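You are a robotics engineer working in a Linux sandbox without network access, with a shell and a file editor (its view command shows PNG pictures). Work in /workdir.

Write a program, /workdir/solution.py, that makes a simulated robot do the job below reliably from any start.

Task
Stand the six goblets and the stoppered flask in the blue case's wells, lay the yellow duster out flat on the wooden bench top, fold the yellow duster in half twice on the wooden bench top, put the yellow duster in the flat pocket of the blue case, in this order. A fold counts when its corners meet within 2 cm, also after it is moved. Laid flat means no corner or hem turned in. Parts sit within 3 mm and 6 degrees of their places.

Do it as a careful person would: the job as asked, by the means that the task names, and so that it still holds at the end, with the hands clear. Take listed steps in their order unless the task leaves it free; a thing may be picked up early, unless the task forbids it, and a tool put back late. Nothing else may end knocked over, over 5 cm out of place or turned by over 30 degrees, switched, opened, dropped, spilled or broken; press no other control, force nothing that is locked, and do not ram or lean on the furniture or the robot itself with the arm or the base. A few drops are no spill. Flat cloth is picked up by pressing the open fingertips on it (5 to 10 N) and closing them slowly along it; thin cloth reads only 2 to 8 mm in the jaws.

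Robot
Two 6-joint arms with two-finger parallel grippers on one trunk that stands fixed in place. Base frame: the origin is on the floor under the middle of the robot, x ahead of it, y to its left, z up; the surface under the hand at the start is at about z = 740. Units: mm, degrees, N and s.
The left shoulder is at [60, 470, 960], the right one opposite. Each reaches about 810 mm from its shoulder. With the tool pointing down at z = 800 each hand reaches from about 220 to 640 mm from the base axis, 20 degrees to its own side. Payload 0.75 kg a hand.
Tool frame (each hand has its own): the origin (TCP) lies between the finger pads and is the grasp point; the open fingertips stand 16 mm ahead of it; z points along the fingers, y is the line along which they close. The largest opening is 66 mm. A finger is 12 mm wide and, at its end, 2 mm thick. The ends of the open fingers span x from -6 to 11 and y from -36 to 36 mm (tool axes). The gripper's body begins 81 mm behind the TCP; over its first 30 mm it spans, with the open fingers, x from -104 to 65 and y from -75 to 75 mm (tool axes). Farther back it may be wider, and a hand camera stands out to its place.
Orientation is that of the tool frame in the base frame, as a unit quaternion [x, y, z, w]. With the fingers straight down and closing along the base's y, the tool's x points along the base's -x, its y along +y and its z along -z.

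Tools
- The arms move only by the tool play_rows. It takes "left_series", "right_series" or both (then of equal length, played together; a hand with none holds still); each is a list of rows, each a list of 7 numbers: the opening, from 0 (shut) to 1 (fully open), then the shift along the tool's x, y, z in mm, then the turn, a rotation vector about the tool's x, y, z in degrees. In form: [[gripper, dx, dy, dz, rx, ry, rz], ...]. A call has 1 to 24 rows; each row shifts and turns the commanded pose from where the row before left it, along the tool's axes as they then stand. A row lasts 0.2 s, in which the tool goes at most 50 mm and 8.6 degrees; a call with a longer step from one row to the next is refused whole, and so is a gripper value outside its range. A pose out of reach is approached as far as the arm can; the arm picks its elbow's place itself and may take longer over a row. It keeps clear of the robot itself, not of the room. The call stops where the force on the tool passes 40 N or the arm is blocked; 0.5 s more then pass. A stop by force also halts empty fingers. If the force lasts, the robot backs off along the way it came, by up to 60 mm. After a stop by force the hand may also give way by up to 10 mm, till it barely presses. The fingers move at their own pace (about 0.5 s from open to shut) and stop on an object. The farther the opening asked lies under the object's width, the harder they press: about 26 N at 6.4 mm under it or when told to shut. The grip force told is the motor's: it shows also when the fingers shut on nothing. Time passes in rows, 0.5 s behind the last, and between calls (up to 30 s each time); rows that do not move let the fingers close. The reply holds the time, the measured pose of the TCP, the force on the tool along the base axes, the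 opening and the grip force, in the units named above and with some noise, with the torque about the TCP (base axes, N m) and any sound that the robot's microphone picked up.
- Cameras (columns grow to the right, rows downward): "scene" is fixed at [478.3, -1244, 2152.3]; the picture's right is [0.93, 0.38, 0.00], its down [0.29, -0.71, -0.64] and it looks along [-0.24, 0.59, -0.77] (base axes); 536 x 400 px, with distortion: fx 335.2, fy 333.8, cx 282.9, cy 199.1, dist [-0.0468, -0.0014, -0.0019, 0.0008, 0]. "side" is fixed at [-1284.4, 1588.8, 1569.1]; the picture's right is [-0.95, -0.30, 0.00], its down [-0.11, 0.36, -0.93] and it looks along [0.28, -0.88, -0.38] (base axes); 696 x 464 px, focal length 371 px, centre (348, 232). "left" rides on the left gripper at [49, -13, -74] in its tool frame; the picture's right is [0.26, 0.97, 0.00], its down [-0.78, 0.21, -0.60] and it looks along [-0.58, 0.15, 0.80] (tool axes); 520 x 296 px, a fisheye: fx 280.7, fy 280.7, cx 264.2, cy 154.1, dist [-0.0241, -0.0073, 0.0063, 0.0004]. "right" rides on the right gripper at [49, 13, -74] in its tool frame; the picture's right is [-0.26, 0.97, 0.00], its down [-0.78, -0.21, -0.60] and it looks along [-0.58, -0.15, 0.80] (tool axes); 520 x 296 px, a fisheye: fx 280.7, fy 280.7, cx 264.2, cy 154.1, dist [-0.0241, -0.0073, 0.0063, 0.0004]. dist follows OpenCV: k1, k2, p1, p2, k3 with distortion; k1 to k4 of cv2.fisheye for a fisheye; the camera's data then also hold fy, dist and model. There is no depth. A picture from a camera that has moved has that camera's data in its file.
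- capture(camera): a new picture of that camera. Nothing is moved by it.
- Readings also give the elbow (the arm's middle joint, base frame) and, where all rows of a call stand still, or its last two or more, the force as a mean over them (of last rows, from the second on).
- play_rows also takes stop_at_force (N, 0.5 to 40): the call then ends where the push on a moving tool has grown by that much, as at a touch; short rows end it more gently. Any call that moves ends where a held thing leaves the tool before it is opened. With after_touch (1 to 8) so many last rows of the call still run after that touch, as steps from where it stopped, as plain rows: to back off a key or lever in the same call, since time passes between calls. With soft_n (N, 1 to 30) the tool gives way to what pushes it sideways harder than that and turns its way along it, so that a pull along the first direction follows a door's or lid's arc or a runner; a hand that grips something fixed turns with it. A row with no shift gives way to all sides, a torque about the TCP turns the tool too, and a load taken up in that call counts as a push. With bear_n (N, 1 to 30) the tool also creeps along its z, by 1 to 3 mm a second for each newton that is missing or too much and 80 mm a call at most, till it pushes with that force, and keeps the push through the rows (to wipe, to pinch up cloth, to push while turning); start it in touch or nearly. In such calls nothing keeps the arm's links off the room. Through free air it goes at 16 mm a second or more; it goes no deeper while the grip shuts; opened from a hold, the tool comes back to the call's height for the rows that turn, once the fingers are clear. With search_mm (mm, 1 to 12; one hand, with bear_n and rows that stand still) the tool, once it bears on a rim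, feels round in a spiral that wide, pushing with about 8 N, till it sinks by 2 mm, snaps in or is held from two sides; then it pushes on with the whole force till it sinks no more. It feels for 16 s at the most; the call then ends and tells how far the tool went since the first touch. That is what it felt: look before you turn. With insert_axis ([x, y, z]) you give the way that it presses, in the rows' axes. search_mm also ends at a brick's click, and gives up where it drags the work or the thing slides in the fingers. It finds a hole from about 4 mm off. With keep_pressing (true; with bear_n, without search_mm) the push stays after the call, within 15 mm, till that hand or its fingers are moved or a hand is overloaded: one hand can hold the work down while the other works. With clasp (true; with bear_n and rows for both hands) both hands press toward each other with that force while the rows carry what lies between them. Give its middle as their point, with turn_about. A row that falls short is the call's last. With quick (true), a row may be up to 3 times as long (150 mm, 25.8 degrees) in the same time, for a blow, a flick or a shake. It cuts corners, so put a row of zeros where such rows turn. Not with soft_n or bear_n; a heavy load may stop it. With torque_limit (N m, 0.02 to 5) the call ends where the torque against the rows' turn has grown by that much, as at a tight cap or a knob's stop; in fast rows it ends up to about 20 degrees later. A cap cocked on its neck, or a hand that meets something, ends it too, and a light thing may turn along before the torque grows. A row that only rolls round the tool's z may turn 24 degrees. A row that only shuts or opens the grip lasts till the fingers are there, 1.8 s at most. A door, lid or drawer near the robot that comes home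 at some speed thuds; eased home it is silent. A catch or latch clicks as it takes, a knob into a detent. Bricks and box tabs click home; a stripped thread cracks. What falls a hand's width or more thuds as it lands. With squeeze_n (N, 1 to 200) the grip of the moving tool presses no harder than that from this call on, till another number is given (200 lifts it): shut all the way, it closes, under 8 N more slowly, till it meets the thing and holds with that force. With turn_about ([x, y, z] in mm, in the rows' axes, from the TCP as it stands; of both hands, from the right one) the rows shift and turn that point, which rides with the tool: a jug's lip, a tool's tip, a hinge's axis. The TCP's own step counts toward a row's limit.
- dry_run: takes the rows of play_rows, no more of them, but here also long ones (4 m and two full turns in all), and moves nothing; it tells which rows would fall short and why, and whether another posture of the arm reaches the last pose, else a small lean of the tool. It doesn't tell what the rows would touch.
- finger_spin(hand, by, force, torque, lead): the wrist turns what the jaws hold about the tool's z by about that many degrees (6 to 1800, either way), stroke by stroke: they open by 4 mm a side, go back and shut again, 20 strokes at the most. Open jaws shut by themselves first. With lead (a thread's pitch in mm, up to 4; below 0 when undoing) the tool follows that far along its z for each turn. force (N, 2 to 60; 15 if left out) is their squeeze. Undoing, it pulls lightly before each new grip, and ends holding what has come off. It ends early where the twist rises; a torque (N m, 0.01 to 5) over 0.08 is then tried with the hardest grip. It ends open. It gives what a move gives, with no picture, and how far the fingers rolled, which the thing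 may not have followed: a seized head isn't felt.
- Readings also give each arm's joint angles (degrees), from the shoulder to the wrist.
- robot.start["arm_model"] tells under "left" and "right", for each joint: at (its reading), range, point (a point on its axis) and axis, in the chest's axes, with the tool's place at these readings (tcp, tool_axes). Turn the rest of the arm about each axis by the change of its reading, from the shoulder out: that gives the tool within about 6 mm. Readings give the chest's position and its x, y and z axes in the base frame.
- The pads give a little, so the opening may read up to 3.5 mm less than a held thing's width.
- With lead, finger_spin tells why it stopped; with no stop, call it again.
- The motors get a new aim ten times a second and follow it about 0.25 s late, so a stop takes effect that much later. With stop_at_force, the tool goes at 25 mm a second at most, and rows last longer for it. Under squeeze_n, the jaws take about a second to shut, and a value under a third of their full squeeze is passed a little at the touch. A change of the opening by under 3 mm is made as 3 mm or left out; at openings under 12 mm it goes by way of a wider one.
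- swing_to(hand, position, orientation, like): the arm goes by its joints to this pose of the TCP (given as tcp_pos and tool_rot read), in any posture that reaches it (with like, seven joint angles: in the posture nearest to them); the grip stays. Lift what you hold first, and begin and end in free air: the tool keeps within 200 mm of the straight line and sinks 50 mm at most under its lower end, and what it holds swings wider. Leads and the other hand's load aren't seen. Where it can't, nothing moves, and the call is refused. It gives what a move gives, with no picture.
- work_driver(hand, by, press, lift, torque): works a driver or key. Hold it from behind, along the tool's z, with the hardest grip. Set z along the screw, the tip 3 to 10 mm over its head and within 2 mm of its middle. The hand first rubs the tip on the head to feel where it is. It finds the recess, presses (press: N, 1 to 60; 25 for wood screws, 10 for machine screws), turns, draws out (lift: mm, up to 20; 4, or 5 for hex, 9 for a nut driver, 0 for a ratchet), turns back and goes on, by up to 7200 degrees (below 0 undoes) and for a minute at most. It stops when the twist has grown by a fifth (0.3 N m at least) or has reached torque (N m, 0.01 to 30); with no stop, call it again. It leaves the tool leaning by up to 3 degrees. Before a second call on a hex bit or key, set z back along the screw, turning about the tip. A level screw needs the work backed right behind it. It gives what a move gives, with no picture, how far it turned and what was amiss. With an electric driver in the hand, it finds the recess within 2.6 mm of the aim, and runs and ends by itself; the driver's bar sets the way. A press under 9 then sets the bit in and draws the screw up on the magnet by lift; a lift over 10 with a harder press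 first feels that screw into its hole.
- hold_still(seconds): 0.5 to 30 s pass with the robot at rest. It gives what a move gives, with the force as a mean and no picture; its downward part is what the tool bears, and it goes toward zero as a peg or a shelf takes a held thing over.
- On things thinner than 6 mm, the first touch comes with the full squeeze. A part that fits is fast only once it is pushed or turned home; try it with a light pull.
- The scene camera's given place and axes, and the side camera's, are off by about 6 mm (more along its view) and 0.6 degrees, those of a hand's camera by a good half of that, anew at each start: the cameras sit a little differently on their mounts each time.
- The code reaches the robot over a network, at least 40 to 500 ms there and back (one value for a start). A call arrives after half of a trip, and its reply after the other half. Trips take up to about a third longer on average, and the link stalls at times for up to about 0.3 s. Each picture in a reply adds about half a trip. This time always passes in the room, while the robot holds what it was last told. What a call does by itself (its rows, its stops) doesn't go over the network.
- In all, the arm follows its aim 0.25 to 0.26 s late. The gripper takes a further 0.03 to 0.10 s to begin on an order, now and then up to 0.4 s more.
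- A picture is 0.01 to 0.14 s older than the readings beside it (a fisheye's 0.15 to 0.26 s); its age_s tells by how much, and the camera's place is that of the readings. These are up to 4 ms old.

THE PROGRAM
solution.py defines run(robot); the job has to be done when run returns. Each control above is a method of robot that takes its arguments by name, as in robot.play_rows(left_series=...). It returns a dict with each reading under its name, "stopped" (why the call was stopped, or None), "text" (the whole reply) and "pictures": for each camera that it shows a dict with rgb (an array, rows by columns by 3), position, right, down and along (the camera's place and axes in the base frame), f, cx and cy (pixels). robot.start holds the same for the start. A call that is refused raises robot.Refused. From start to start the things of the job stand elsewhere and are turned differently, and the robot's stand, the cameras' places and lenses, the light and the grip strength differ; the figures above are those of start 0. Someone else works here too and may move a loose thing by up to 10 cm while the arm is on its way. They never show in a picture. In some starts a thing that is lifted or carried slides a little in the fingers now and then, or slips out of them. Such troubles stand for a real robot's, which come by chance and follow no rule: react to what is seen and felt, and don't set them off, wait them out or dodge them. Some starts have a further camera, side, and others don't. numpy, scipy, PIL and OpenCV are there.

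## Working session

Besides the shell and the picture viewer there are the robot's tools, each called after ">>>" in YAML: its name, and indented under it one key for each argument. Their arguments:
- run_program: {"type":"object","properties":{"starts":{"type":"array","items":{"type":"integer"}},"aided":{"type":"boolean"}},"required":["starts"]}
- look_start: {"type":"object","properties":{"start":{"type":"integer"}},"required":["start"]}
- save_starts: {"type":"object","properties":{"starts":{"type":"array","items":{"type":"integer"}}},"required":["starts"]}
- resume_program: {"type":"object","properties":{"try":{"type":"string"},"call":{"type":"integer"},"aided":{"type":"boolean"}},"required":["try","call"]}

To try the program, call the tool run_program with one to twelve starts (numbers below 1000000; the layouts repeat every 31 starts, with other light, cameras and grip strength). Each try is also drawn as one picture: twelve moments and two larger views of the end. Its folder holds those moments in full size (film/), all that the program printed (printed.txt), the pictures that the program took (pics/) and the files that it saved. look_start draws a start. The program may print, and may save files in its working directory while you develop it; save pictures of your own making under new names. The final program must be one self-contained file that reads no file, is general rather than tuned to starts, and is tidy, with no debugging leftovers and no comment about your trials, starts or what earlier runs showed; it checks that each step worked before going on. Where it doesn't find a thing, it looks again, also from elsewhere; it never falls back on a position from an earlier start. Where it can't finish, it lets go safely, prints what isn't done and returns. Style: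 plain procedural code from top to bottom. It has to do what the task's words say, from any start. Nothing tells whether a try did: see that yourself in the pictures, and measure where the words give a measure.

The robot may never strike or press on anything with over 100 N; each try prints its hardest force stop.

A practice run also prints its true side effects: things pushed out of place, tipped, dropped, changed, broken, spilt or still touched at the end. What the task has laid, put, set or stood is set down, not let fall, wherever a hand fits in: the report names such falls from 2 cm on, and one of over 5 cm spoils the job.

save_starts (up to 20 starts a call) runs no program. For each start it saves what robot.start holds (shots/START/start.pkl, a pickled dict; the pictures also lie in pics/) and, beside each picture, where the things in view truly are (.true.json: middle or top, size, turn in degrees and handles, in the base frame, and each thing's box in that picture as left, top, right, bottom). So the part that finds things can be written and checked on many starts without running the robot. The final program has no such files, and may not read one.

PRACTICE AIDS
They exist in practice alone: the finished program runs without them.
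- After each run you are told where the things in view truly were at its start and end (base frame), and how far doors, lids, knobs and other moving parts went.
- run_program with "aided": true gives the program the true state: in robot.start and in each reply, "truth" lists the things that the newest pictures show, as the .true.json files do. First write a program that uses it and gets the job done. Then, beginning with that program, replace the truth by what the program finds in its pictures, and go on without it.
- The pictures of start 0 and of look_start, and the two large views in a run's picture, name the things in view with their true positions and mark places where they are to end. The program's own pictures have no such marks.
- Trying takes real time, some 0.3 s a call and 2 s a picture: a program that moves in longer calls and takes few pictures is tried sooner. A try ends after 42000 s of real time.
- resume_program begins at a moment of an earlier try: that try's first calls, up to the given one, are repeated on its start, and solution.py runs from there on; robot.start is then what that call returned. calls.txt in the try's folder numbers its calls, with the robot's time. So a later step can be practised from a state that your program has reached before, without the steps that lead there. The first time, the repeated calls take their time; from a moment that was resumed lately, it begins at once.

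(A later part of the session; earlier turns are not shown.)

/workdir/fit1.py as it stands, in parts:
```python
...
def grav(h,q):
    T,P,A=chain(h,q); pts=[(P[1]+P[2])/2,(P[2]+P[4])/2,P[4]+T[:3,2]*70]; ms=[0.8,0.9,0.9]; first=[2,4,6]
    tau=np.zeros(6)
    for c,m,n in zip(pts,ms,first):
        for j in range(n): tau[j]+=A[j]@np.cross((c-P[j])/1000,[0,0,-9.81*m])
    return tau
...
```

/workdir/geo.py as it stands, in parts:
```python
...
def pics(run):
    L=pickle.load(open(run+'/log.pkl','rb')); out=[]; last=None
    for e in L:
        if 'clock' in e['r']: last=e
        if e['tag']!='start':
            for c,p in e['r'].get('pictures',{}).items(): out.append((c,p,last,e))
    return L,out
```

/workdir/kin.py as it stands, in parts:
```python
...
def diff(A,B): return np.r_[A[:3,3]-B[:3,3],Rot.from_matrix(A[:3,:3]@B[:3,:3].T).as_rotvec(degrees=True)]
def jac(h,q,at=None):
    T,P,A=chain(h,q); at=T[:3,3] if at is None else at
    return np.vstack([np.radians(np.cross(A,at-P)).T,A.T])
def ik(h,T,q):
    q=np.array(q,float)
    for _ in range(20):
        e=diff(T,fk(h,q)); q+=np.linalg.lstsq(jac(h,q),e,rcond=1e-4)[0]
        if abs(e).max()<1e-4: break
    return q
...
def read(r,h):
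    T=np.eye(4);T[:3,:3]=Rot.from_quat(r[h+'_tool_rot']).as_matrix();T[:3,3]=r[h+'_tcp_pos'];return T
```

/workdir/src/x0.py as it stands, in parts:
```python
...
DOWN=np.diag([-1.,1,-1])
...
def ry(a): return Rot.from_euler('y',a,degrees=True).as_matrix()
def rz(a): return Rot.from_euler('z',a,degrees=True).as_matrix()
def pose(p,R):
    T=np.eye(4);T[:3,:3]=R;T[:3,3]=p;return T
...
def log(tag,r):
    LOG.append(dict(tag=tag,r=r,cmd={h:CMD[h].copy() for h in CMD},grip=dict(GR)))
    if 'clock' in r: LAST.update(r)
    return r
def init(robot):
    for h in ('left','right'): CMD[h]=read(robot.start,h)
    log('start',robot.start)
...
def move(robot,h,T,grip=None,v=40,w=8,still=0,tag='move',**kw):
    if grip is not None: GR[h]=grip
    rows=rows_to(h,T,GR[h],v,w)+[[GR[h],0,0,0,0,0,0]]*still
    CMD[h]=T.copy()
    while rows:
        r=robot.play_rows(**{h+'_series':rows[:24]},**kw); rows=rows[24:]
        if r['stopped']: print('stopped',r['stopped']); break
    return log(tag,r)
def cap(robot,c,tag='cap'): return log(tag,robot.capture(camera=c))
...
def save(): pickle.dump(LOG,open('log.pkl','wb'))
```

```bash
cd /workdir
cat > fric.py <<'E'
from trk import *; from kin import *
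np.set_printoptions(linewidth=220,suppress=True,precision=2)
D=pickle.load(open('cal.pkl','rb'))
exec(open('fit1.py').read().split("for (s,h)")[0].split("'rb'))")[1])
for (s,h),V in D.items():
    qc=np.array([ik(h,d['cmd'],d['q']) for d in V]); qr=np.array([ik(h,d['read'],d['q']) for d in V]); g=np.array([grav(h,d['q']) for d in V])
    e=qc-qr; dq=np.diff(qc,axis=0,prepend=qc[:1])
    if s==4 and h=='right':
        for i in range(1,20): print(dq[i],e[i],g[i,1:3],V[i]['f'])
    out=[]
    for j in range(6):
        m=abs(dq[:,j])>5; A=np.stack([np.ones(m.sum()),np.sign(dq[m,j]),g[m,j]],1); x=np.linalg.lstsq(A,e[m,j],rcond=1e-3)[0]
        out.append(np.r_[x,(A@x-e[m,j]).std()])
    print(s,h,*out)
E
python3 fric.py
```

```text
[ -33.45  -69.71   73.63   19.15  -28.1  -161.43] [ 0.44  0.22 -0.22 -0.7   0.07  0.99] [2.12 4.2 ] [ 6.1   2.9   2.   -0.05 -0.25 -0.08]
[ 26.54  76.07 -81.26 -19.15  29.37 118.6 ] [ 0.24  0.6  -0.64  0.15  0.21  0.7 ] [9.52 3.97] [-13.9  -14.9   -2.3    0.18  -0.3    0.05]
[  5.44  -3.43   3.45 -13.57   7.62 -54.99] [ 0.02 -1.73  1.15 -0.09 -0.56  0.15] [9.36 3.88] [ 8.2   9.9  -1.4   0.09 -0.18  0.03]
[-0.61  1.49 -1.25 -0.07 -0.38 -0.54] [-0.01 -0.15  0.26 -0.23 -0.58  0.2 ] [9.37 3.88] [ -9.   -10.6   -1.4   -0.27   0.19  -0.13]
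[-0.08 -1.58 -0.14 -0.06  1.65 -0.49] [-0.11 -1.82  0.65 -0.22 -0.43  0.15] [9.36 3.88] [ 4.2   6.3  -5.4   0.26 -0.2   0.1 ]
[ -4.52  -5.61   7.65  13.7   -9.47 -48.12] [ 0.02 -1.56  0.8  -0.14 -0.54  0.12] [9.03 3.96] [12.7  11.8   0.4  -0.28  0.14 -0.01]
[ -9.86 -43.3   70.07  31.56 -48.11  48.25] [ 0.04 -0.62  0.13 -0.8  -0.39  1.3 ] [4.41 3.71] [ 8.1   5.3  -0.3  -0.17  0.21  0.22]
[-13.93  21.74 -46.66 -14.3   43.36 -71.78] [ 0.12  0.33 -0.56 -0.87  0.15  0.58] [6.98 3.99] [-11.6   -4.4   -3.5    0.21  -0.28  -0.13]
[ 16.05  -7.31  14.8  -15.59 -14.09  60.87] [ 0.28 -0.58  0.2  -0.62 -0.16  0.96] [6.3  3.98] [ 9.7   7.2   1.5  -0.14  0.31 -0.02]
[-0.65  0.76 -0.71  0.11 -0.03 -0.68] [-0.08  0.22 -0.33 -0.38 -0.2   0.21] [6.3  3.99] [-6.2  -3.7  -3.4   0.14 -0.03 -0.03]
[ 0.16  0.72 -1.22 -0.03  0.49  0.19] [ 0.06  0.39 -0.36 -0.36 -0.01  0.24] [6.37 4.  ] [-8.6  -5.6  -4.9   0.26 -0.22 -0.04]
[ 19.41  19.48 -15.62 -22.12  13.27   1.38] [-0.08  0.49 -0.49 -0.33  0.45 -0.15] [8.05 3.77] [ -6.4  -11.    -1.9    0.27  -0.04   0.11]
[ -9.55  -5.68 -16.57  20.37  14.61  52.03] [-0.07 -0.79 -0.44  0.03 -0.07  0.36] [7.81 3.94] [ 5.3   5.7  -0.3  -0.27  0.11 -0.01]
[ -4.83  18.2   -6.    -0.   -12.19 -11.01] [-0.18  0.24 -0.09 -0.17 -0.45 -0.05] [9.24 3.96] [-11.4  -11.3   -1.2   -0.3    0.17   0.02]
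[ -7.59 -11.61   6.61  -0.     5.   -99.44] [-0.16 -1.45  0.77 -0.34 -0.24 -0.02] [8.48 3.96] [14.    9.9   0.3   0.23 -0.27 -0.05]
[-0.29  0.84 -1.63  0.    0.79 -0.29] [-0.15 -0.66  0.12 -0.38 -0.26 -0.02] [8.48 3.97] [-5.1  -4.1  -5.9   0.17 -0.26  0.  ]
[ 0.97  1.15 -2.54 -0.    1.39  0.97] [ 0.16  0.36 -0.37 -0.26  0.02  0.29] [8.51 3.97] [-13.   -10.7   -4.4    0.19  -0.3    0.  ]
[ 10.64   8.89  -1.54   0.    -7.35 125.68] [ 0.1   0.38 -0.17 -0.24 -0.29  0.24] [9.18 3.96] [ -9.7  -10.3   -0.5   -0.3    0.21   0.04]
[-11.31 -17.54   2.91   0.    14.63 -57.03] [ 0.12 -1.04 -0.34 -0.34  0.16 -0.09] [7.82 3.92] [ 1.7   1.1  -6.    0.13 -0.3  -0.02]
4 right [ 0.06 -0.05  0.    0.17] [ 1.05  0.62 -0.15  0.53] [ 2.25  0.29 -0.61  0.46] [-0.3   0.1   1.15  0.22] [-0.04  0.17  0.55  0.22] [ 0.19  0.17 -0.    0.33]
4 left [-0.04  0.02  0.    0.16] [ 0.41  0.63 -0.08  0.36] [ 5.8   0.29 -1.43  0.32] [0.12 0.17 1.27 0.25] [-0.11  0.16  0.17  0.26] [-0.13  0.16  0.    0.26]
5 right [ 0.17 -0.03  0.    0.18] [ 0.58  0.62 -0.08  0.42] [ 1.51  0.18 -0.43  0.47] [-0.38  0.06  0.92  0.21] [ 0.06  0.12 -1.13  0.32] [ 0.12  0.18 -0.    0.24]
5 left [159.13 156.83   0.   674.56] [5959.28  412.74 -640.79 1409.27] [29555.44   212.11 -7668.99  3057.75] [  104.37   779.44 -8914.33  3162.29] [   424.59    435.29 -14322.71   1606.28] [ 350.65  437.26   -0.   1546.92]
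7 right [0.1  0.   0.   0.15] [ 0.23  0.58 -0.06  0.35] [ 6.86  0.36 -1.72  0.45] [-0.1   0.09  1.29  0.19] [-0.08  0.12 -0.04  0.37] [0.02 0.15 0.   0.22]
7 left [ 0.13 -0.08  0.    0.19] [ 0.98  0.82 -0.17  0.21] [-12.51   0.22   3.07   0.53] [-0.16  0.19  1.18  0.19] [ 0.27  0.09 -2.06  0.26] [ 0.14  0.15 -0.    0.22]
14 right [0.08 0.07 0.   0.11] [ 1.11  0.74 -0.22  0.5 ] [ 4.24  0.26 -1.01  0.46] [-0.17  0.07  0.14  0.16] [-0.35  0.12  1.22  0.22] [ 0.01  0.13 -0.    0.21]
14 left [-0.01 -0.04  0.    0.13] [ 0.54  0.67 -0.12  0.4 ] [ 4.77  0.29 -1.14  0.49] [0.27 0.21 1.07 0.21] [-0.36  0.22  0.53  0.33] [-0.09  0.13  0.    0.23]
```

```bash
cd /workdir; sed -i 's/e=diff(T,fk(h,q)); q+=np.linalg.lstsq(jac(h,q),e,rcond=1e-4)\[0\]/e=diff(T,fk(h,q)); q+=np.clip(np.linalg.lstsq(jac(h,q),e,rcond=1e-4)[0],-15,15)/' kin.py; cat > fric2.py <<'E'
from trk import *; from kin import *
np.set_printoptions(linewidth=220,suppress=True,precision=2)
D=pickle.load(open('cal.pkl','rb'))
exec(open('fit1.py').read().split("for (s,h)")[0].split("'rb'))")[1])
def E(x):
    T=np.eye(4);T[:3,3]=x[:3];T[:3,:3]=Rot.from_rotvec(x[3:],degrees=True).as_matrix();return T
for (s,h),V in D.items():
    V=[d for d in V if abs(diff(d['cmd'],d['read'])[:3]).max()<25]
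    qc=np.array([ik(h,d['cmd'],d['q']) for d in V]); qr=np.array([ik(h,d['read'],d['q']) for d in V]); g=np.array([grav(h,d['q']) for d in V])
    tau=[]
    for d in V:
        J=jac(h,d['q']); J[:3]*=180/np.pi/1000; tau.append(J.T@d['f'])
    tau=np.array(tau); e=qc-qr; dq=np.diff(qc,axis=0,prepend=qc[:1])
    # unknown start offset of the command: a rigid world-side transform
    def res(x,full=False):
        ee=np.array([ee+np.linalg.solve(jac(h,d['q']),diff(E(x[:6])@d['cmd'],d['cmd'])) for d,ee in zip(V,e)])
        return ee-tau*x[6:12]-g*x[12:18]
    x=least_squares(lambda x:np.r_[res(x).ravel(),x*0.01],np.zeros(18),loss='soft_l1',f_scale=0.2).x
    print(s,h,len(V),'res',np.median(abs(res(x)),0)*1.48,'off',x[:6],'1/k',x[6:12],'g',x[12:18])
    if s==4:
      for j in range(6):
        m=dq[:,j]>3; n=dq[:,j]<-3
        print('   j',j,'tau+',tau[m,j].mean().round(2),tau[m,j].std().round(2),'tau-',tau[n,j].mean().round(2),tau[n,j].std().round(2),np.polyfit(g[m,j],tau[m,j],1) if j in(1,2) else '',np.polyfit(g[n,j],tau[n,j],1) if j in(1,2) else '')
E
python3 fric2.py
```

```text
4 right 60 res [0.15 0.82 0.32 0.12 0.23 0.24] off [ 5.33 12.9   4.24  0.68 -0.3   0.09] 1/k [ 0.    0.17 -0.12 -0.37  0.06 -1.07] g [ 0.   -0.04 -0.13 -0.06 -0.61  0.  ]
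   j 0 tau+ -0.13 0.46 tau- -0.01 0.72  
   j 1 tau+ 0.84 0.9 tau- 0.61 0.98 [ 0.7 -5. ] [ 0.16 -0.47]
   j 2 tau+ -1.95 2.58 tau- 2.92 2.05 [-2.8   9.14] [ 1.34 -2.34]
   j 3 tau+ -0.09 0.16 tau- 0.13 0.21  
   j 4 tau+ 0.26 2.62 tau- -0.21 2.15  
   j 5 tau+ -0.01 0.04 tau- 0.01 0.03  
4 left 36 res [0.2  0.88 0.25 0.2  0.21 0.2 ] off [ 6.61 -7.15  0.91 -0.31 -0.31  0.11] 1/k [-0.   -0.01 -0.1  -0.23  0.06  0.05] g [ 0.   -0.01 -0.09  0.   -1.07  0.  ]
   j 0 tau+ -0.21 0.89 tau- 0.09 0.72  
   j 1 tau+ 0.66 0.96 tau- 1.08 0.9 [ 0.67 -4.96] [ 0.37 -1.54]
   j 2 tau+ -2.31 1.67 tau- 2.94 1.78 [  9.4  -40.42] [-4.22 20.06]
   j 3 tau+ -0.15 0.18 tau- 0.07 0.14  
   j 4 tau+ 1.76 2.0 tau- -0.63 1.97  
   j 5 tau+ 0.01 0.06 tau- 0.01 0.05  
5 right 60 res [0.17 0.67 0.39 0.17 0.22 0.22] off [-1.16 10.13  2.17  0.48  0.15 -0.15] 1/k [ 0.08  0.14 -0.1  -0.25  0.03 -3.72] g [ 0.    0.02 -0.1   0.19 -2.32  0.  ]
5 left 8 res [0.16 0.55 0.1  0.1  0.1  0.14] off [ 4.82  2.38 -1.51  0.23 -0.16  0.04] 1/k [-0.01  0.23 -0.06 -0.15  0.02 -1.01] g [-0.   -0.01 -0.14  0.05  0.37  0.  ]
7 right 60 res [0.17 0.57 0.33 0.19 0.31 0.22] off [ 2.03  4.65  1.37  0.22 -0.05 -0.07] 1/k [ 0.    0.36 -0.08 -0.14  0.02 -2.06] g [ 0.   -0.05 -0.05  0.41 -0.98  0.  ]
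7 left 36 res [0.14 0.95 0.36 0.26 0.14 0.26] off [  7.06 -12.92   6.33  -0.73  -0.4    0.02] 1/k [ 0.02  0.11 -0.12 -0.01  0.06  0.4 ] g [-0.   -0.09 -0.06 -0.52  0.56  0.  ]
14 right 60 res [0.2  0.82 0.32 0.21 0.26 0.2 ] off [-0.2   4.1   1.79  0.15  0.07 -0.09] 1/k [-0.01  0.03 -0.12 -0.04  0.04 -2.23] g [-0.   -0.01 -0.07  0.05 -0.82  0.  ]
14 left 36 res [0.17 0.54 0.21 0.18 0.34 0.32] off [ 9.03 -7.49  1.59 -0.35 -0.47  0.16] 1/k [ 0.02  0.14 -0.13 -0.16  0.07  0.35] g [ 0.   -0.07 -0.04 -0.75 -0.48  0.  ]
```

```bash
cd /workdir; python3 - <<'E'
from trk import *; from kin import *
np.set_printoptions(linewidth=220,suppress=True,precision=1)
L,P=pics('runs/005_start5')
k=0
for e in L:
    if 'clock' in e['r']:
        d=diff(e['cmd']['left'],read(e['r'],'left'))
        ex=[l for l in e['r']['text'].split('\n') if not l.startswith(('left_','right_','chest','clock')) and 'allow a turn' not in l]
        if ex or (abs(d[:3]).max()>25 and k<2): print(d,qs(e['r'],'left'),ex); k+=1
E
cat src/x0.py > solution.py; cat >> solution.py <<'E'
def run(robot):
    init(robot)
    move(robot,'left',pose([330,400,1000],DOWN))
    h='right'
    for p,yaw in (([505,-130,930],0),([350,-330,900],30)):
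        R=rz(yaw)@DOWN
        r=robot.swing_to(hand=h,position=p,orientation=list(Rot.from_matrix(R).as_quat())); CMD[h]=pose(p,R); log('swing',r)
        log('hold',robot.hold_still(seconds=2))
        p=np.array(p,float)
        for ax,st,n in ((2,-3,10),(2,3,14),(2,-3,10),(0,2,8),(0,-2,12),(1,2,8),(1,-2,12)):
            for i in range(n):
                p[ax]+=st; move(robot,h,pose(p,R),tag='ramp')
            log('hold',robot.hold_still(seconds=2))
    save()
E
```

```text
[ -0.8 -84.6 -12.8   8.3 -34.8 -79.2] [  39.5   30.6   62.2    9.4   71.  -175. ] ['left hand out of reach, approached as far as the arm can: row 12 (row 12: joint 6 at its end (1 is at the shoulder); short by 7.0 mm and 8.0 degrees)']
[-92.9 -61.7 -14.1  -7.   26.  164. ] [  39.5   30.7   62.1    9.3   70.9 -175.2] ['left hand out of reach, approached as far as the arm can: row 1 (row 1: joint 6 at its end (1 is at the shoulder); short by 6.0 mm and 8.0 degrees)']
[-26.4  13.2 -46.3 -14.9  39.9 173.3] [  45.7   59.5   15.6    4.4  104.8 -143.3] ['left hand out of reach, approached as far as the arm can: row 5 (row 5: the arm is stretched; short by 15.0 mm and 7.0 degrees)']
[-14.8   9.7  59.  -15.6 -11.8  83.7] [  44.4   46.    39.8    7.6   91.  -175.4] ['left hand out of reach, approached as far as the arm can: row 5 (row 5: joint 6 at its end (1 is at the shoulder); short by 7.0 mm and 8.0 degrees)']
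[ -20.9 -106.3  -22.6  -15.7  -33.8  -84.8] [  44.4   45.8   40.1    7.6   90.9 -175.4] ['left hand out of reach, approached as far as the arm can: row 1 (row 1: joint 6 at its end (1 is at the shoulder); short by 7.0 mm and 8.0 degrees)']
[-71.1 -28.6   1.6  -1.5  35.  156. ] [  44.4   45.8   40.1    7.6   90.9 -175.4] ['left hand out of reach, approached as far as the arm can: row 1 (row 1: joint 6 at its end (1 is at the shoulder); short by 6.0 mm and 8.0 degrees)']
[  3.2 -36.8 -57.8  -8.2  32.  148.7] [  44.8   45.6   38.9    7.7   91.6 -175.2] ['left hand out of reach, approached as far as the arm can: row 1 (row 1: joint 6 at its end (1 is at the shoulder); short by 21.0 mm and 3.0 degrees)']
[-30.3 127.4  79.7   3.2  42.5 164.4] [  45.1   53.7   17.1    7.   104.4 -170.9] ['left hand out of reach, approached as far as the arm can: row 1 (row 1: the arm is stretched; short by 10.0 mm and 1.0 degrees)']
[-17.6  -6.1 -58.1   6.2   8.8 128.8] [  45.2   46.6   37.6    7.    90.7 -175.3] ['left hand out of reach, approached as far as the arm can: row 1 (row 1: joint 6 at its end (1 is at the shoulder); short by 12.0 mm and 3.0 degrees)']
[ 12.8 -40.5 -51.6   4.8  35.1 164.3] [  46.6   55.1   16.     5.3  108.9 -155.3] ['left hand out of reach, approached as far as the arm can: row 3 (row 3: the arm is stretched; short by 3.0 mm and 3.0 degrees)']
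[ 14.1 -37.8 -47.3   5.1  34.9 164.2] [  46.6   55.5   15.1    5.3  109.5 -155.3] ['left hand out of reach, approached as far as the arm can: row 1 (row 1: the arm is stretched; short by 4.0 mm and 0.0 degrees)']
[ 54.3  15.5 -61.3 -11.3  18.7 112.6] [  47.5   55.5   15.1    6.6  109.3 -169. ] ['left hand out of reach, approached as far as the arm can: row 3 (row 3: the arm is stretched; short by 7.0 mm and 8.0 degrees)']
[-38.2 -11.7 -67.6  -8.6  21.4 110.6] [  47.3   55.8   15.5  -11.5  112.3 -110. ] ['left hand out of reach, approached as far as the arm can: row 6 (row 6: the arm is stretched; short by 11.0 mm and 3.0 degrees)']
[-143.5 -124.2   -3.4   -3.5    8.4   85.7] [  29.8    3.    93.6   19.4   53.1 -175.3] ['left hand out of reach, approached as far as the arm can: row 7 (row 7: joint 6 at its end (1 is at the shoulder); short by 10.0 mm and 5.0 degrees)']
[-175.2  260.1  -55.3    2.8   17.7  165.1] [  32.7   48.1   15.3   11.2  109.9 -128.9] ['left hand out of reach, approached as far as the arm can: row 2 (row 2: the arm is stretched; short by 24.0 mm and 6.0 degrees)']
```

>>> run_program:
  starts: [0]

```text
start 0: the program ran to its end; ended at 181 s after 167 calls; force stops 0; side effects: none; picture: runs/006_start0/film.png
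truly, at the start (base frame, mm): small goblet middle [298.0, -294.0, 782.0], turned -166.0 degrees; small goblet middle [320.0, -360.0, 782.0], turned -90.0 degrees; small goblet middle [403.0, -401.0, 782.0], turned -44.0 degrees; small goblet middle [371.0, -333.0, 782.0], turned 104.0 degrees; small goblet middle [476.0, -309.0, 782.0], turned 21.0 degrees; small goblet middle [460.0, -360.0, 782.0], turned -90.0 degrees; engraved flask middle [555.0, -275.0, 805.0], turned -90.0 degrees; flask stopper middle [586.0, -402.0, 771.0], turned -147.0 degrees; yellow duster middle [487.0, 283.0, 756.0], its own corners [[417.0, 275.0, 741.0], [419.0, 335.0, 764.0], [610.0, 336.0, 741.0], [460.0, 209.0, 745.0]], 25% lying open; wooden bench top top [630.0, 10.0, 740.0], turned 90.0 degrees; flat pocket of the blue case top [384.0, -117.0, 756.0], turned 90.0 degrees; goblet set board middle [445.0, -210.0, 753.0], turned -90.0 degrees; blue presentation case middle [445.0, -117.0, 767.0], turned -90.0 degrees; goblet set leaflet middle [797.0, -202.0, 873.0], turned -97.0 degrees
truly, at the end (base frame, mm): small goblet middle [298.0, -294.0, 782.0], turned -166.0 degrees; small goblet middle [320.0, -360.0, 782.0], turned -90.0 degrees; small goblet middle [403.0, -401.0, 782.0], turned -44.0 degrees; small goblet middle [371.0, -333.0, 782.0], turned 104.0 degrees; small goblet middle [476.0, -309.0, 782.0], turned 21.0 degrees; small goblet middle [460.0, -360.0, 782.0], turned -90.0 degrees; engraved flask middle [555.0, -275.0, 805.0], turned -90.0 degrees; yellow duster middle [487.0, 283.0, 756.0], its own corners [[417.0, 275.0, 741.0], [419.0, 335.0, 764.0], [610.0, 336.0, 741.0], [460.0, 209.0, 745.0]], 25% lying open; wooden bench top top [630.0, 10.0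, 740.0], turned 90.0 degrees; flat pocket of the blue case top [384.0, -117.0, 756.0], turned 90.0 degrees; goblet set board middle [445.0, -210.0, 753.0], turned -90.0 degrees; blue presentation case middle [445.0, -117.0, 767.0], turned -90.0 degrees
```

```bash
cd /workdir; python3 - <<'E'
from trk import *; from kin import *
import glob
np.set_printoptions(linewidth=220,suppress=True,precision=2)
L,P=pics(sorted(glob.glob('runs/*'))[-1])
h='right'
for i,e in enumerate(L[2:]):
    r=e['r']; q=qs(r,h); 
    if i>86 and (i%3 or i>125): continue
    print(e['tag'][0],e['cmd'][h][:3,3].astype(int),np.array(r[h+'_tcp_pos']).round(1),(ik(h,e['cmd'][h],q)-ik(h,read(r,h),q)),np.array(r[h+'_contact_force']).round(0))
E
```

```text
s [ 505 -130  930] [ 502.6 -132.6  920.9] [ 0.01 -0.11 -1.54  0.15  0.53  0.35] [-18. -14.  -5.]
h [ 505 -130  930] [ 503.1 -132.   921.1] [ 0.02 -0.29 -1.16  0.06  0.4   0.37] [-16. -13.  -3.]
r [ 505 -130  927] [ 503.9 -131.5  920.6] [ 0.01 -0.34 -0.58  0.11  0.13  0.36] [4. 3. 5.]
r [ 505 -130  924] [ 504.7 -131.4  918.3] [ 0.06 -0.41 -0.33  0.09  0.09  0.41] [5. 4. 5.]
r [ 505 -130  921] [ 504.  -131.8  914.5] [ 0.04 -0.34 -0.61  0.11  0.15  0.39] [7. 5. 4.]
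r [ 505 -130  918] [ 504.1 -131.5  911.2] [ 0.03 -0.45 -0.46  0.11  0.11  0.37] [7. 6. 4.]
r [ 505 -130  915] [ 504.  -131.7  908. ] [ 0.04 -0.4  -0.59  0.11  0.19  0.38] [7. 6. 4.]
r [ 505 -130  912] [ 504.1 -131.8  905.7] [ 0.05 -0.42 -0.43  0.11  0.04  0.39] [7. 5. 5.]
r [ 505 -130  909] [ 504.5 -131.3  904.8] [ 0.02 -0.31 -0.23  0.16 -0.01  0.36] [4. 2. 4.]
r [ 505 -130  906] [ 504.  -131.4  901.2] [-0.01 -0.36 -0.24  0.18 -0.11  0.32] [1. 1. 4.]
r [ 505 -130  903] [ 503.9 -131.7  897.4] [ 0.01 -0.31 -0.5   0.18  0.1   0.34] [7. 4. 4.]
r [ 505 -130  900] [ 503.1 -132.3  893.4] [ 0.02 -0.31 -0.69  0.13  0.04  0.36] [8. 6. 3.]
h [ 505 -130  900] [ 503.  -132.4  892.9] [ 0.02 -0.28 -0.85  0.13  0.16  0.36] [4. 2. 2.]
r [ 505 -130  903] [ 502.8 -132.6  892.4] [ 0.03 -0.26 -1.54  0.13  0.84  0.36] [ 2.  1. -1.]
r [ 505 -130  906] [ 502.1 -133.2  894.2] [ 0.01 -0.51 -1.32  0.2   0.38  0.34] [-15. -12.  -3.]
r [ 505 -130  909] [ 502.1 -133.2  896.9] [ 0.03 -0.59 -1.23  0.13  0.28  0.37] [-14. -11.  -3.]
r [ 505 -130  912] [ 502.3 -133.2  899.3] [ 0.05 -0.62 -1.28  0.13  0.36  0.38] [-14. -11.  -3.]
r [ 505 -130  915] [ 502.8 -132.6  903.7] [ 0.01 -0.53 -1.18  0.18  0.43  0.35] [-16. -12.  -3.]
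r [ 505 -130  918] [ 502.5 -133.   904.9] [ 0.04 -0.66 -1.29  0.13  0.41  0.38] [-14. -11.  -5.]
r [ 505 -130  921] [ 502.8 -132.5  909.8] [ 0.03 -0.6  -1.04  0.11  0.26  0.37] [-15. -13.  -4.]
r [ 505 -130  924] [ 503.8 -131.9  915.6] [ 0.02 -0.65 -0.39  0.15 -0.08  0.37] [-18. -14.  -4.]
r [ 505 -130  927] [ 503.  -132.3  915.7] [ 0.02 -0.63 -0.98  0.11  0.24  0.37] [-14. -11.  -4.]
r [ 505 -130  930] [ 502.7 -132.6  918.1] [ 0.02 -0.65 -1.06  0.13  0.18  0.25] [-14. -11.  -4.]
r [ 505 -130  933] [ 503.7 -131.7  924.2] [ 0.   -0.6  -0.57  0.15  0.04  0.35] [-19. -14.  -4.]
r [ 505 -130  936] [ 503.  -132.3  924.9] [ 0.02 -0.54 -1.13  0.11  0.29  0.37] [-16. -13.  -4.]
r [ 505 -130  939] [ 503.1 -132.   928.4] [-0.02 -0.49 -1.13  0.18  0.33  0.33] [-17. -14.  -4.]
r [ 505 -130  942] [ 503.2 -132.   932.3] [-0.   -0.28 -1.34  0.15  0.5   0.35] [-17. -14.  -4.]
h [ 505 -130  942] [ 503.4 -131.8  932.5] [-0.01 -0.39 -1.09  0.15  0.36  0.34] [-16. -12.  -3.]
r [ 505 -130  939] [ 503.5 -131.9  931.3] [ 0.01 -0.46 -0.62  0.15 -0.04  0.36] [-10.  -8.  -0.]
r [ 505 -130  936] [ 504.7 -131.1  929.2] [ 0.03 -0.62 -0.15  0.11 -0.04  0.38] [5. 5. 4.]
r [ 505 -130  933] [ 504.2 -131.1  924.6] [-0.01 -0.68 -0.34  0.13  0.06  0.34] [9. 6. 4.]
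r [ 505 -130  930] [ 503.8 -131.6  919. ] [-0.01 -0.88 -0.47  0.18  0.06  0.34] [10.  9.  4.]
r [ 505 -130  927] [ 503.7 -131.7  918.7] [-0.01 -0.85 -0.    0.18 -0.43  0.34] [-9. -6.  0.]
r [ 505 -130  924] [ 504.5 -131.2  915.4] [ 0.01 -1.    0.23  0.15 -0.35  0.36] [9. 6. 3.]
r [ 505 -130  921] [ 503.2 -132.1  909.2] [-0.01 -0.88 -0.62  0.2   0.05  0.33] [12.  9.  4.]
r [ 505 -130  918] [ 502.9 -132.1  905.6] [-0.03 -0.83 -0.82  0.2   0.21  0.31] [13.  9.  3.]
r [ 505 -130  915] [ 503.5 -131.9  903.5] [-0.   -0.86 -0.6   0.17  0.17  0.22] [11.  8.  3.]
r [ 505 -130  912] [ 502.8 -132.4  899.9] [ 0.01 -0.9  -0.64  0.13  0.    0.24] [8. 5. 3.]
h [ 505 -130  912] [ 502.7 -132.4  899.7] [ 0.01 -0.88 -0.72  0.13  0.06  0.23] [6. 4. 2.]
r [ 507 -130  912] [ 503.3 -131.7  901.4] [-0.15 -0.31 -1.46  0.17  0.48  0.07] [-17. -12.  -4.]
r [ 509 -130  912] [ 504.8 -130.8  902.8] [-0.25 -0.12 -1.53  0.15  0.53 -0.02] [-18. -14.  -3.]
r [ 511 -130  912] [ 506.6 -131.1  902.4] [-0.24  0.02 -1.88  0.16  0.74 -0.01] [-19. -14.  -4.]
r [ 513 -130  912] [ 508.9 -130.5  903.3] [-0.27 -0.16 -1.37  0.16  0.41 -0.04] [-19. -14.  -3.]
r [ 515 -130  912] [ 509.8 -129.9  901.8] [-0.38  0.06 -2.07  0.16  0.88 -0.15] [-19. -14.  -3.]
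r [ 517 -130  912] [ 512.5 -130.3  902.8] [-0.3  -0.02 -1.73  0.16  0.63 -0.07] [-20. -14.  -4.]
r [ 519 -130  912] [ 515.1 -131.3  902.6] [-0.19  0.07 -1.94  0.17  0.75  0.04] [-20. -14.  -3.]
r [ 521 -130  912] [ 517.3 -131.8  902.9] [-0.13  0.18 -2.09  0.17  0.79 -0.02] [-20. -14.  -3.]
h [ 521 -130  912] [ 517.6 -131.7  903.1] [-0.12  0.05 -1.81  0.17  0.63 -0.01] [-18. -13.  -3.]
r [ 519 -130  912] [ 517.7 -131.7  903. ] [ 0.   -0.7  -0.39  0.17 -0.03  0.12] [-3. -3.  1.]
r [ 517 -130  912] [ 516.  -132.7  896.2] [ 0.1  -1.39 -0.4   0.17  0.09  0.21] [10.  7.  1.]
r [ 515 -130  912] [ 514.  -132.7  892.6] [ 0.11 -1.77 -0.37  0.13  0.19  0.34] [20. 14.  1.]
r [ 513 -130  912] [ 512.1 -133.1  887.6] [ 0.13 -2.42 -0.1   0.19  0.09  0.35] [24. 18.  1.]
r [ 511 -130  912] [ 509.7 -133.6  888.7] [ 0.15 -2.17 -0.37  0.19  0.12  0.37] [24. 17.  0.]
r [ 509 -130  912] [ 508.4 -134.   889.3] [ 0.22 -2.28 -0.06  0.19 -0.08  0.45] [23. 17. -0.]
r [ 507 -130  912] [ 505.6 -132.9  889.3] [ 0.09 -2.29 -0.06  0.18 -0.08  0.31] [23. 17.  1.]
r [ 505 -130  912] [ 503.1 -133.3  889.4] [ 0.09 -2.08 -0.46  0.17  0.11  0.31] [23. 17.  0.]
r [ 503 -130  912] [ 500.6 -133.5  889.4] [ 0.08 -1.91 -0.78  0.16  0.26  0.3 ] [22. 16. -0.]
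r [ 501 -130  912] [ 499.5 -133.9  890.1] [ 0.17 -2.05 -0.39  0.16  0.01  0.38] [22. 16.  1.]
r [ 499 -130  912] [ 497.6 -133.5  889.9] [ 0.14 -2.17 -0.23  0.16 -0.04  0.36] [21. 16.  0.]
r [ 497 -130  912] [ 495.8 -133.   890.6] [ 0.12 -2.29  0.13  0.15 -0.27  0.22] [21. 16.  1.]
h [ 497 -130  912] [ 495.1 -132.8  890.8] [ 0.03 -2.05 -0.27  0.22 -0.01  0.24] [21. 15.  0.]
r [ 497 -128  912] [ 495.1 -132.7  891. ] [ 0.19 -1.68 -0.92  0.21  0.26  0.28] [ 7.  5. -3.]
r [ 497 -126  912] [ 495.1 -130.2  893.9] [ 0.16 -1.33 -1.    0.17  0.32  0.38] [-9. -6. -5.]
r [ 497 -124  912] [ 495.4 -127.6  898.8] [ 0.12 -0.93 -0.8   0.19  0.12  0.34] [-14. -10.  -4.]
r [ 497 -122  912] [ 496.8 -125.8  902.1] [ 0.24 -0.62 -0.73  0.13  0.23  0.47] [-18. -14.  -4.]
r [ 497 -120  912] [ 496.  -123.2  901.8] [ 0.15 -0.54 -0.96  0.13  0.36  0.37] [-18. -15.  -3.]
r [ 497 -118  912] [ 496.8 -121.9  902. ] [ 0.28 -0.69 -0.63  0.06  0.1   0.39] [-18. -14.  -3.]
r [ 497 -116  912] [ 497.3 -119.5  902. ] [ 0.25 -0.79 -0.43  0.13  0.09  0.48] [-18. -15.  -2.]
r [ 497 -114  912] [ 496.8 -117.6  902.8] [ 0.25 -0.73 -0.4   0.05 -0.09  0.48] [-18. -16.  -2.]
h [ 497 -114  912] [ 496.8 -117.2  903. ] [ 0.2  -0.7  -0.4   0.12 -0.02  0.42] [-16. -14.  -2.]
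r [ 497 -116  912] [ 496.8 -117.1  903. ] [ 0.03 -1.18  0.49  0.12 -0.44  0.26] [3. 3. 2.]
r [ 497 -118  912] [ 494.6 -118.9  894.5] [-0.13 -1.65 -0.27  0.12  0.05  0.1 ] [17. 14.  2.]
r [ 497 -120  912] [ 492.9 -120.5  890.2] [-0.26 -2.06 -0.33  0.1  -0.04 -0.15] [21. 17.  1.]
r [ 497 -122  912] [ 492.9 -123.   889.7] [-0.2  -2.08 -0.41  0.04 -0.03 -0.08] [20. 17.  1.]
r [ 497 -124  912] [ 493.8 -125.8  889.4] [-0.08 -2.16 -0.33  0.05 -0.04 -0.08] [21. 16. -0.]
r [ 497 -126  912] [ 494.4 -127.   889.2] [-0.1  -2.47  0.22  0.05 -0.27  0.01] [22. 17. -0.]
r [ 497 -128  912] [ 493.9 -129.   890.8] [-0.13 -2.12 -0.14  0.04 -0.1  -0.02] [21. 17.  1.]
r [ 497 -130  912] [ 493.6 -129.8  890.2] [-0.22 -2.4   0.25 -0.03 -0.3  -0.11] [22. 16.  0.]
r [ 497 -132  912] [ 493.7 -132.   890.6] [-0.2  -2.37  0.26 -0.02 -0.35 -0.09] [21. 16. -0.]
r [ 497 -134  912] [ 493.4 -134.3  890. ] [-0.23 -2.33  0.07  0.08 -0.26 -0.12] [19. 16.  1.]
r [ 497 -136  912] [ 494.4 -136.8  890.7] [-0.1  -2.38  0.28 -0.   -0.36  0.02] [20. 15.  0.]
r [ 497 -138  912] [ 493.7 -137.7  890.4] [-0.23 -2.42  0.29  0.   -0.33 -0.12] [20. 15.  0.]
h [ 497 -138  912] [ 493.8 -138.1  890.8] [-0.2  -2.36  0.26  0.   -0.35 -0.08] [16. 14. -0.]
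s [ 350 -330  900] [ 348.3 -329.7  893.5] [-0.23 -1.29  0.17  0.09 -0.29 -0.37] [10.  6. -1.]
h [ 350 -330  900] [ 347.6 -330.   893.2] [-0.23 -1.2  -0.02  0.09 -0.19 -0.37] [ 8.  5. -1.]
r [ 350 -330  897] [ 347.7 -330.   892.5] [-0.25 -0.84  0.04  0.14 -0.39 -0.31] [ 8.  3. -1.]
r [ 350 -330  894] [ 347.4 -330.2  890.5] [-0.2  -0.53 -0.12  0.06 -0.29 -0.22] [6. 3. 2.]
r [ 350 -330  891] [ 348.6 -329.6  889.7] [-0.27 -0.19 -0.06  0.19 -0.14 -0.36] [3. 2. 4.]
r [ 350 -330  882] [ 348.4 -330.   880.9] [-0.17 -0.03 -0.21  0.08  0.   -0.2 ] [1. 2. 4.]
r [ 350 -330  873] [ 349.  -329.9  872.4] [-0.14 -0.07 -0.04  0.09 -0.13 -0.17] [2. 0. 4.]
r [ 350 -330  873] [ 348.5 -330.2  868.9] [-0.17 -0.55 -0.24  0.17  0.3  -0.26] [ 1.  0. -1.]
r [ 350 -330  882] [ 343.9 -332.2  872.1] [-0.2  -1.15 -0.84  0.15  0.21 -0.27] [-1.  0. -8.]
r [ 350 -330  891] [ 343.9 -332.4  880.4] [-0.15 -1.23 -0.89  0.12  0.23 -0.21] [-1.  0. -7.]
r [ 350 -330  900] [ 344.5 -332.   889.1] [-0.17 -1.32 -0.82  0.12  0.25 -0.22] [-0.  0. -8.]
r [ 350 -330  909] [ 344.7 -331.8  898.8] [-0.19 -1.23 -0.76  0.12  0.1  -0.23] [ 0.  1. -8.]
r [ 350 -330  909] [ 346.8 -331.1  903.2] [-0.11 -0.93 -0.15  0.07 -0.46 -0.12] [ 3.  3. -1.]
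r [ 350 -330  900] [ 349.2 -330.5  899.4] [-0.03 -0.05 -0.07  0.08 -0.12 -0.05] [2. 0. 4.]
r [ 350 -330  891] [ 349.4 -330.3  890.7] [-0.04 -0.06  0.01  0.08 -0.2  -0.07] [0. 0. 4.]
r [ 350 -330  882] [ 349.6 -330.5  881.3] [ 0.01 -0.13  0.    0.09 -0.12 -0.03] [2. 1. 5.]
r [ 354 -330  882] [ 348.8 -331.4  877.5] [-0.29 -0.15 -0.86  0.23  0.16 -0.41] [-8. -3.  0.]
```

```bash
cd /workdir
cat src/x0.py > solution.py; cat >> solution.py <<'E'
def duster(r): return [t for t in r['truth'] if t['name']=='yellow duster'][0]
def info(tag,r,h='left'):
    d=[t for t in r['truth'] if t['name']=='yellow duster']
    print(tag,round(time.time()-T0),r['clock'],r[h+'_tcp_pos'],r[h+'_contact_force'],r[h+'_grip_width'],r[h+'_finger_force'],r['stopped'],[l for l in r['text'].split('\n') if not l.startswith(('left_','right_','chest','clock')) and 'allow a turn' not in l],d and (d[0]['own_corners'],d[0]['lies_open']))
def pinch(robot,h,p,R,op=0.5):
    info('above',move(robot,h,pose([p[0],p[1],810],R),grip=op))
    info('near',move(robot,h,pose([p[0],p[1],770],R),v=15))
    info('bear',log('bear',robot.play_rows(**{h+'_series':[[op,0,0,0,0,0,0]]*8},bear_n=7)))
    cap(robot,h)
    r=log('shut',robot.play_rows(**{h+'_series':[[g,0,0,0,0,0,0] for g in list(np.linspace(op,0,8))+[0,0]]},bear_n=7)); info('shut',r)
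    GR[h]=0; CMD[h]=read(r,h); cap(robot,h)
def run(robot):
    global T0; T0=time.time()
    init(robot)
    d=duster(robot.start); c=np.array(d['centre'])
    move(robot,'right',pose([330,-400,1000],DOWN))
    h='left'
    move(robot,h,pose([c[0]-40,c[1],1000],ry(25)@DOWN),still=2); cap(robot,h)
    move(robot,h,pose([c[0]-40,c[1],900],ry(25)@DOWN),still=2); cap(robot,h)
    k=np.array(d['own_corners'][2]); u=(c-k)[:2]; u/=np.linalg.norm(u); p=k[:2]+u*22
    pinch(robot,h,p,DOWN)
    info('up',move(robot,h,pose([p[0],p[1],850],DOWN),v=20)); cap(robot,h); cap(robot,'scene')
    info('up',move(robot,h,pose([450,300,1000],DOWN),v=30)); cap(robot,h); cap(robot,'scene')
    info('up',move(robot,h,pose([450,300,1220],DOWN),v=30,still=4)); cap(robot,h); cap(robot,'scene')
    r=robot.swing_to(hand='right',position=[330,-100,1000],orientation=list(Rot.from_matrix(rz(72)@ry(-55)@DOWN).as_quat())); log('sw',r); info('sw',r)
    cap(robot,'right')
    info('dn',move(robot,h,pose([600,300,1080],ry(-20)@DOWN),v=30)); 
    info('dn',move(robot,h,pose([300,300,790],DOWN),v=30)); cap(robot,'right'); cap(robot,'scene')
    info('open',move(robot,h,pose([300,300,790],DOWN),grip=0.6,still=2))
    info('up',move(robot,h,pose([450,300,1100],ry(25)@DOWN),grip=1,still=2)); cap(robot,h); cap(robot,'scene')
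    save()
E
```

```text
(no output)
```

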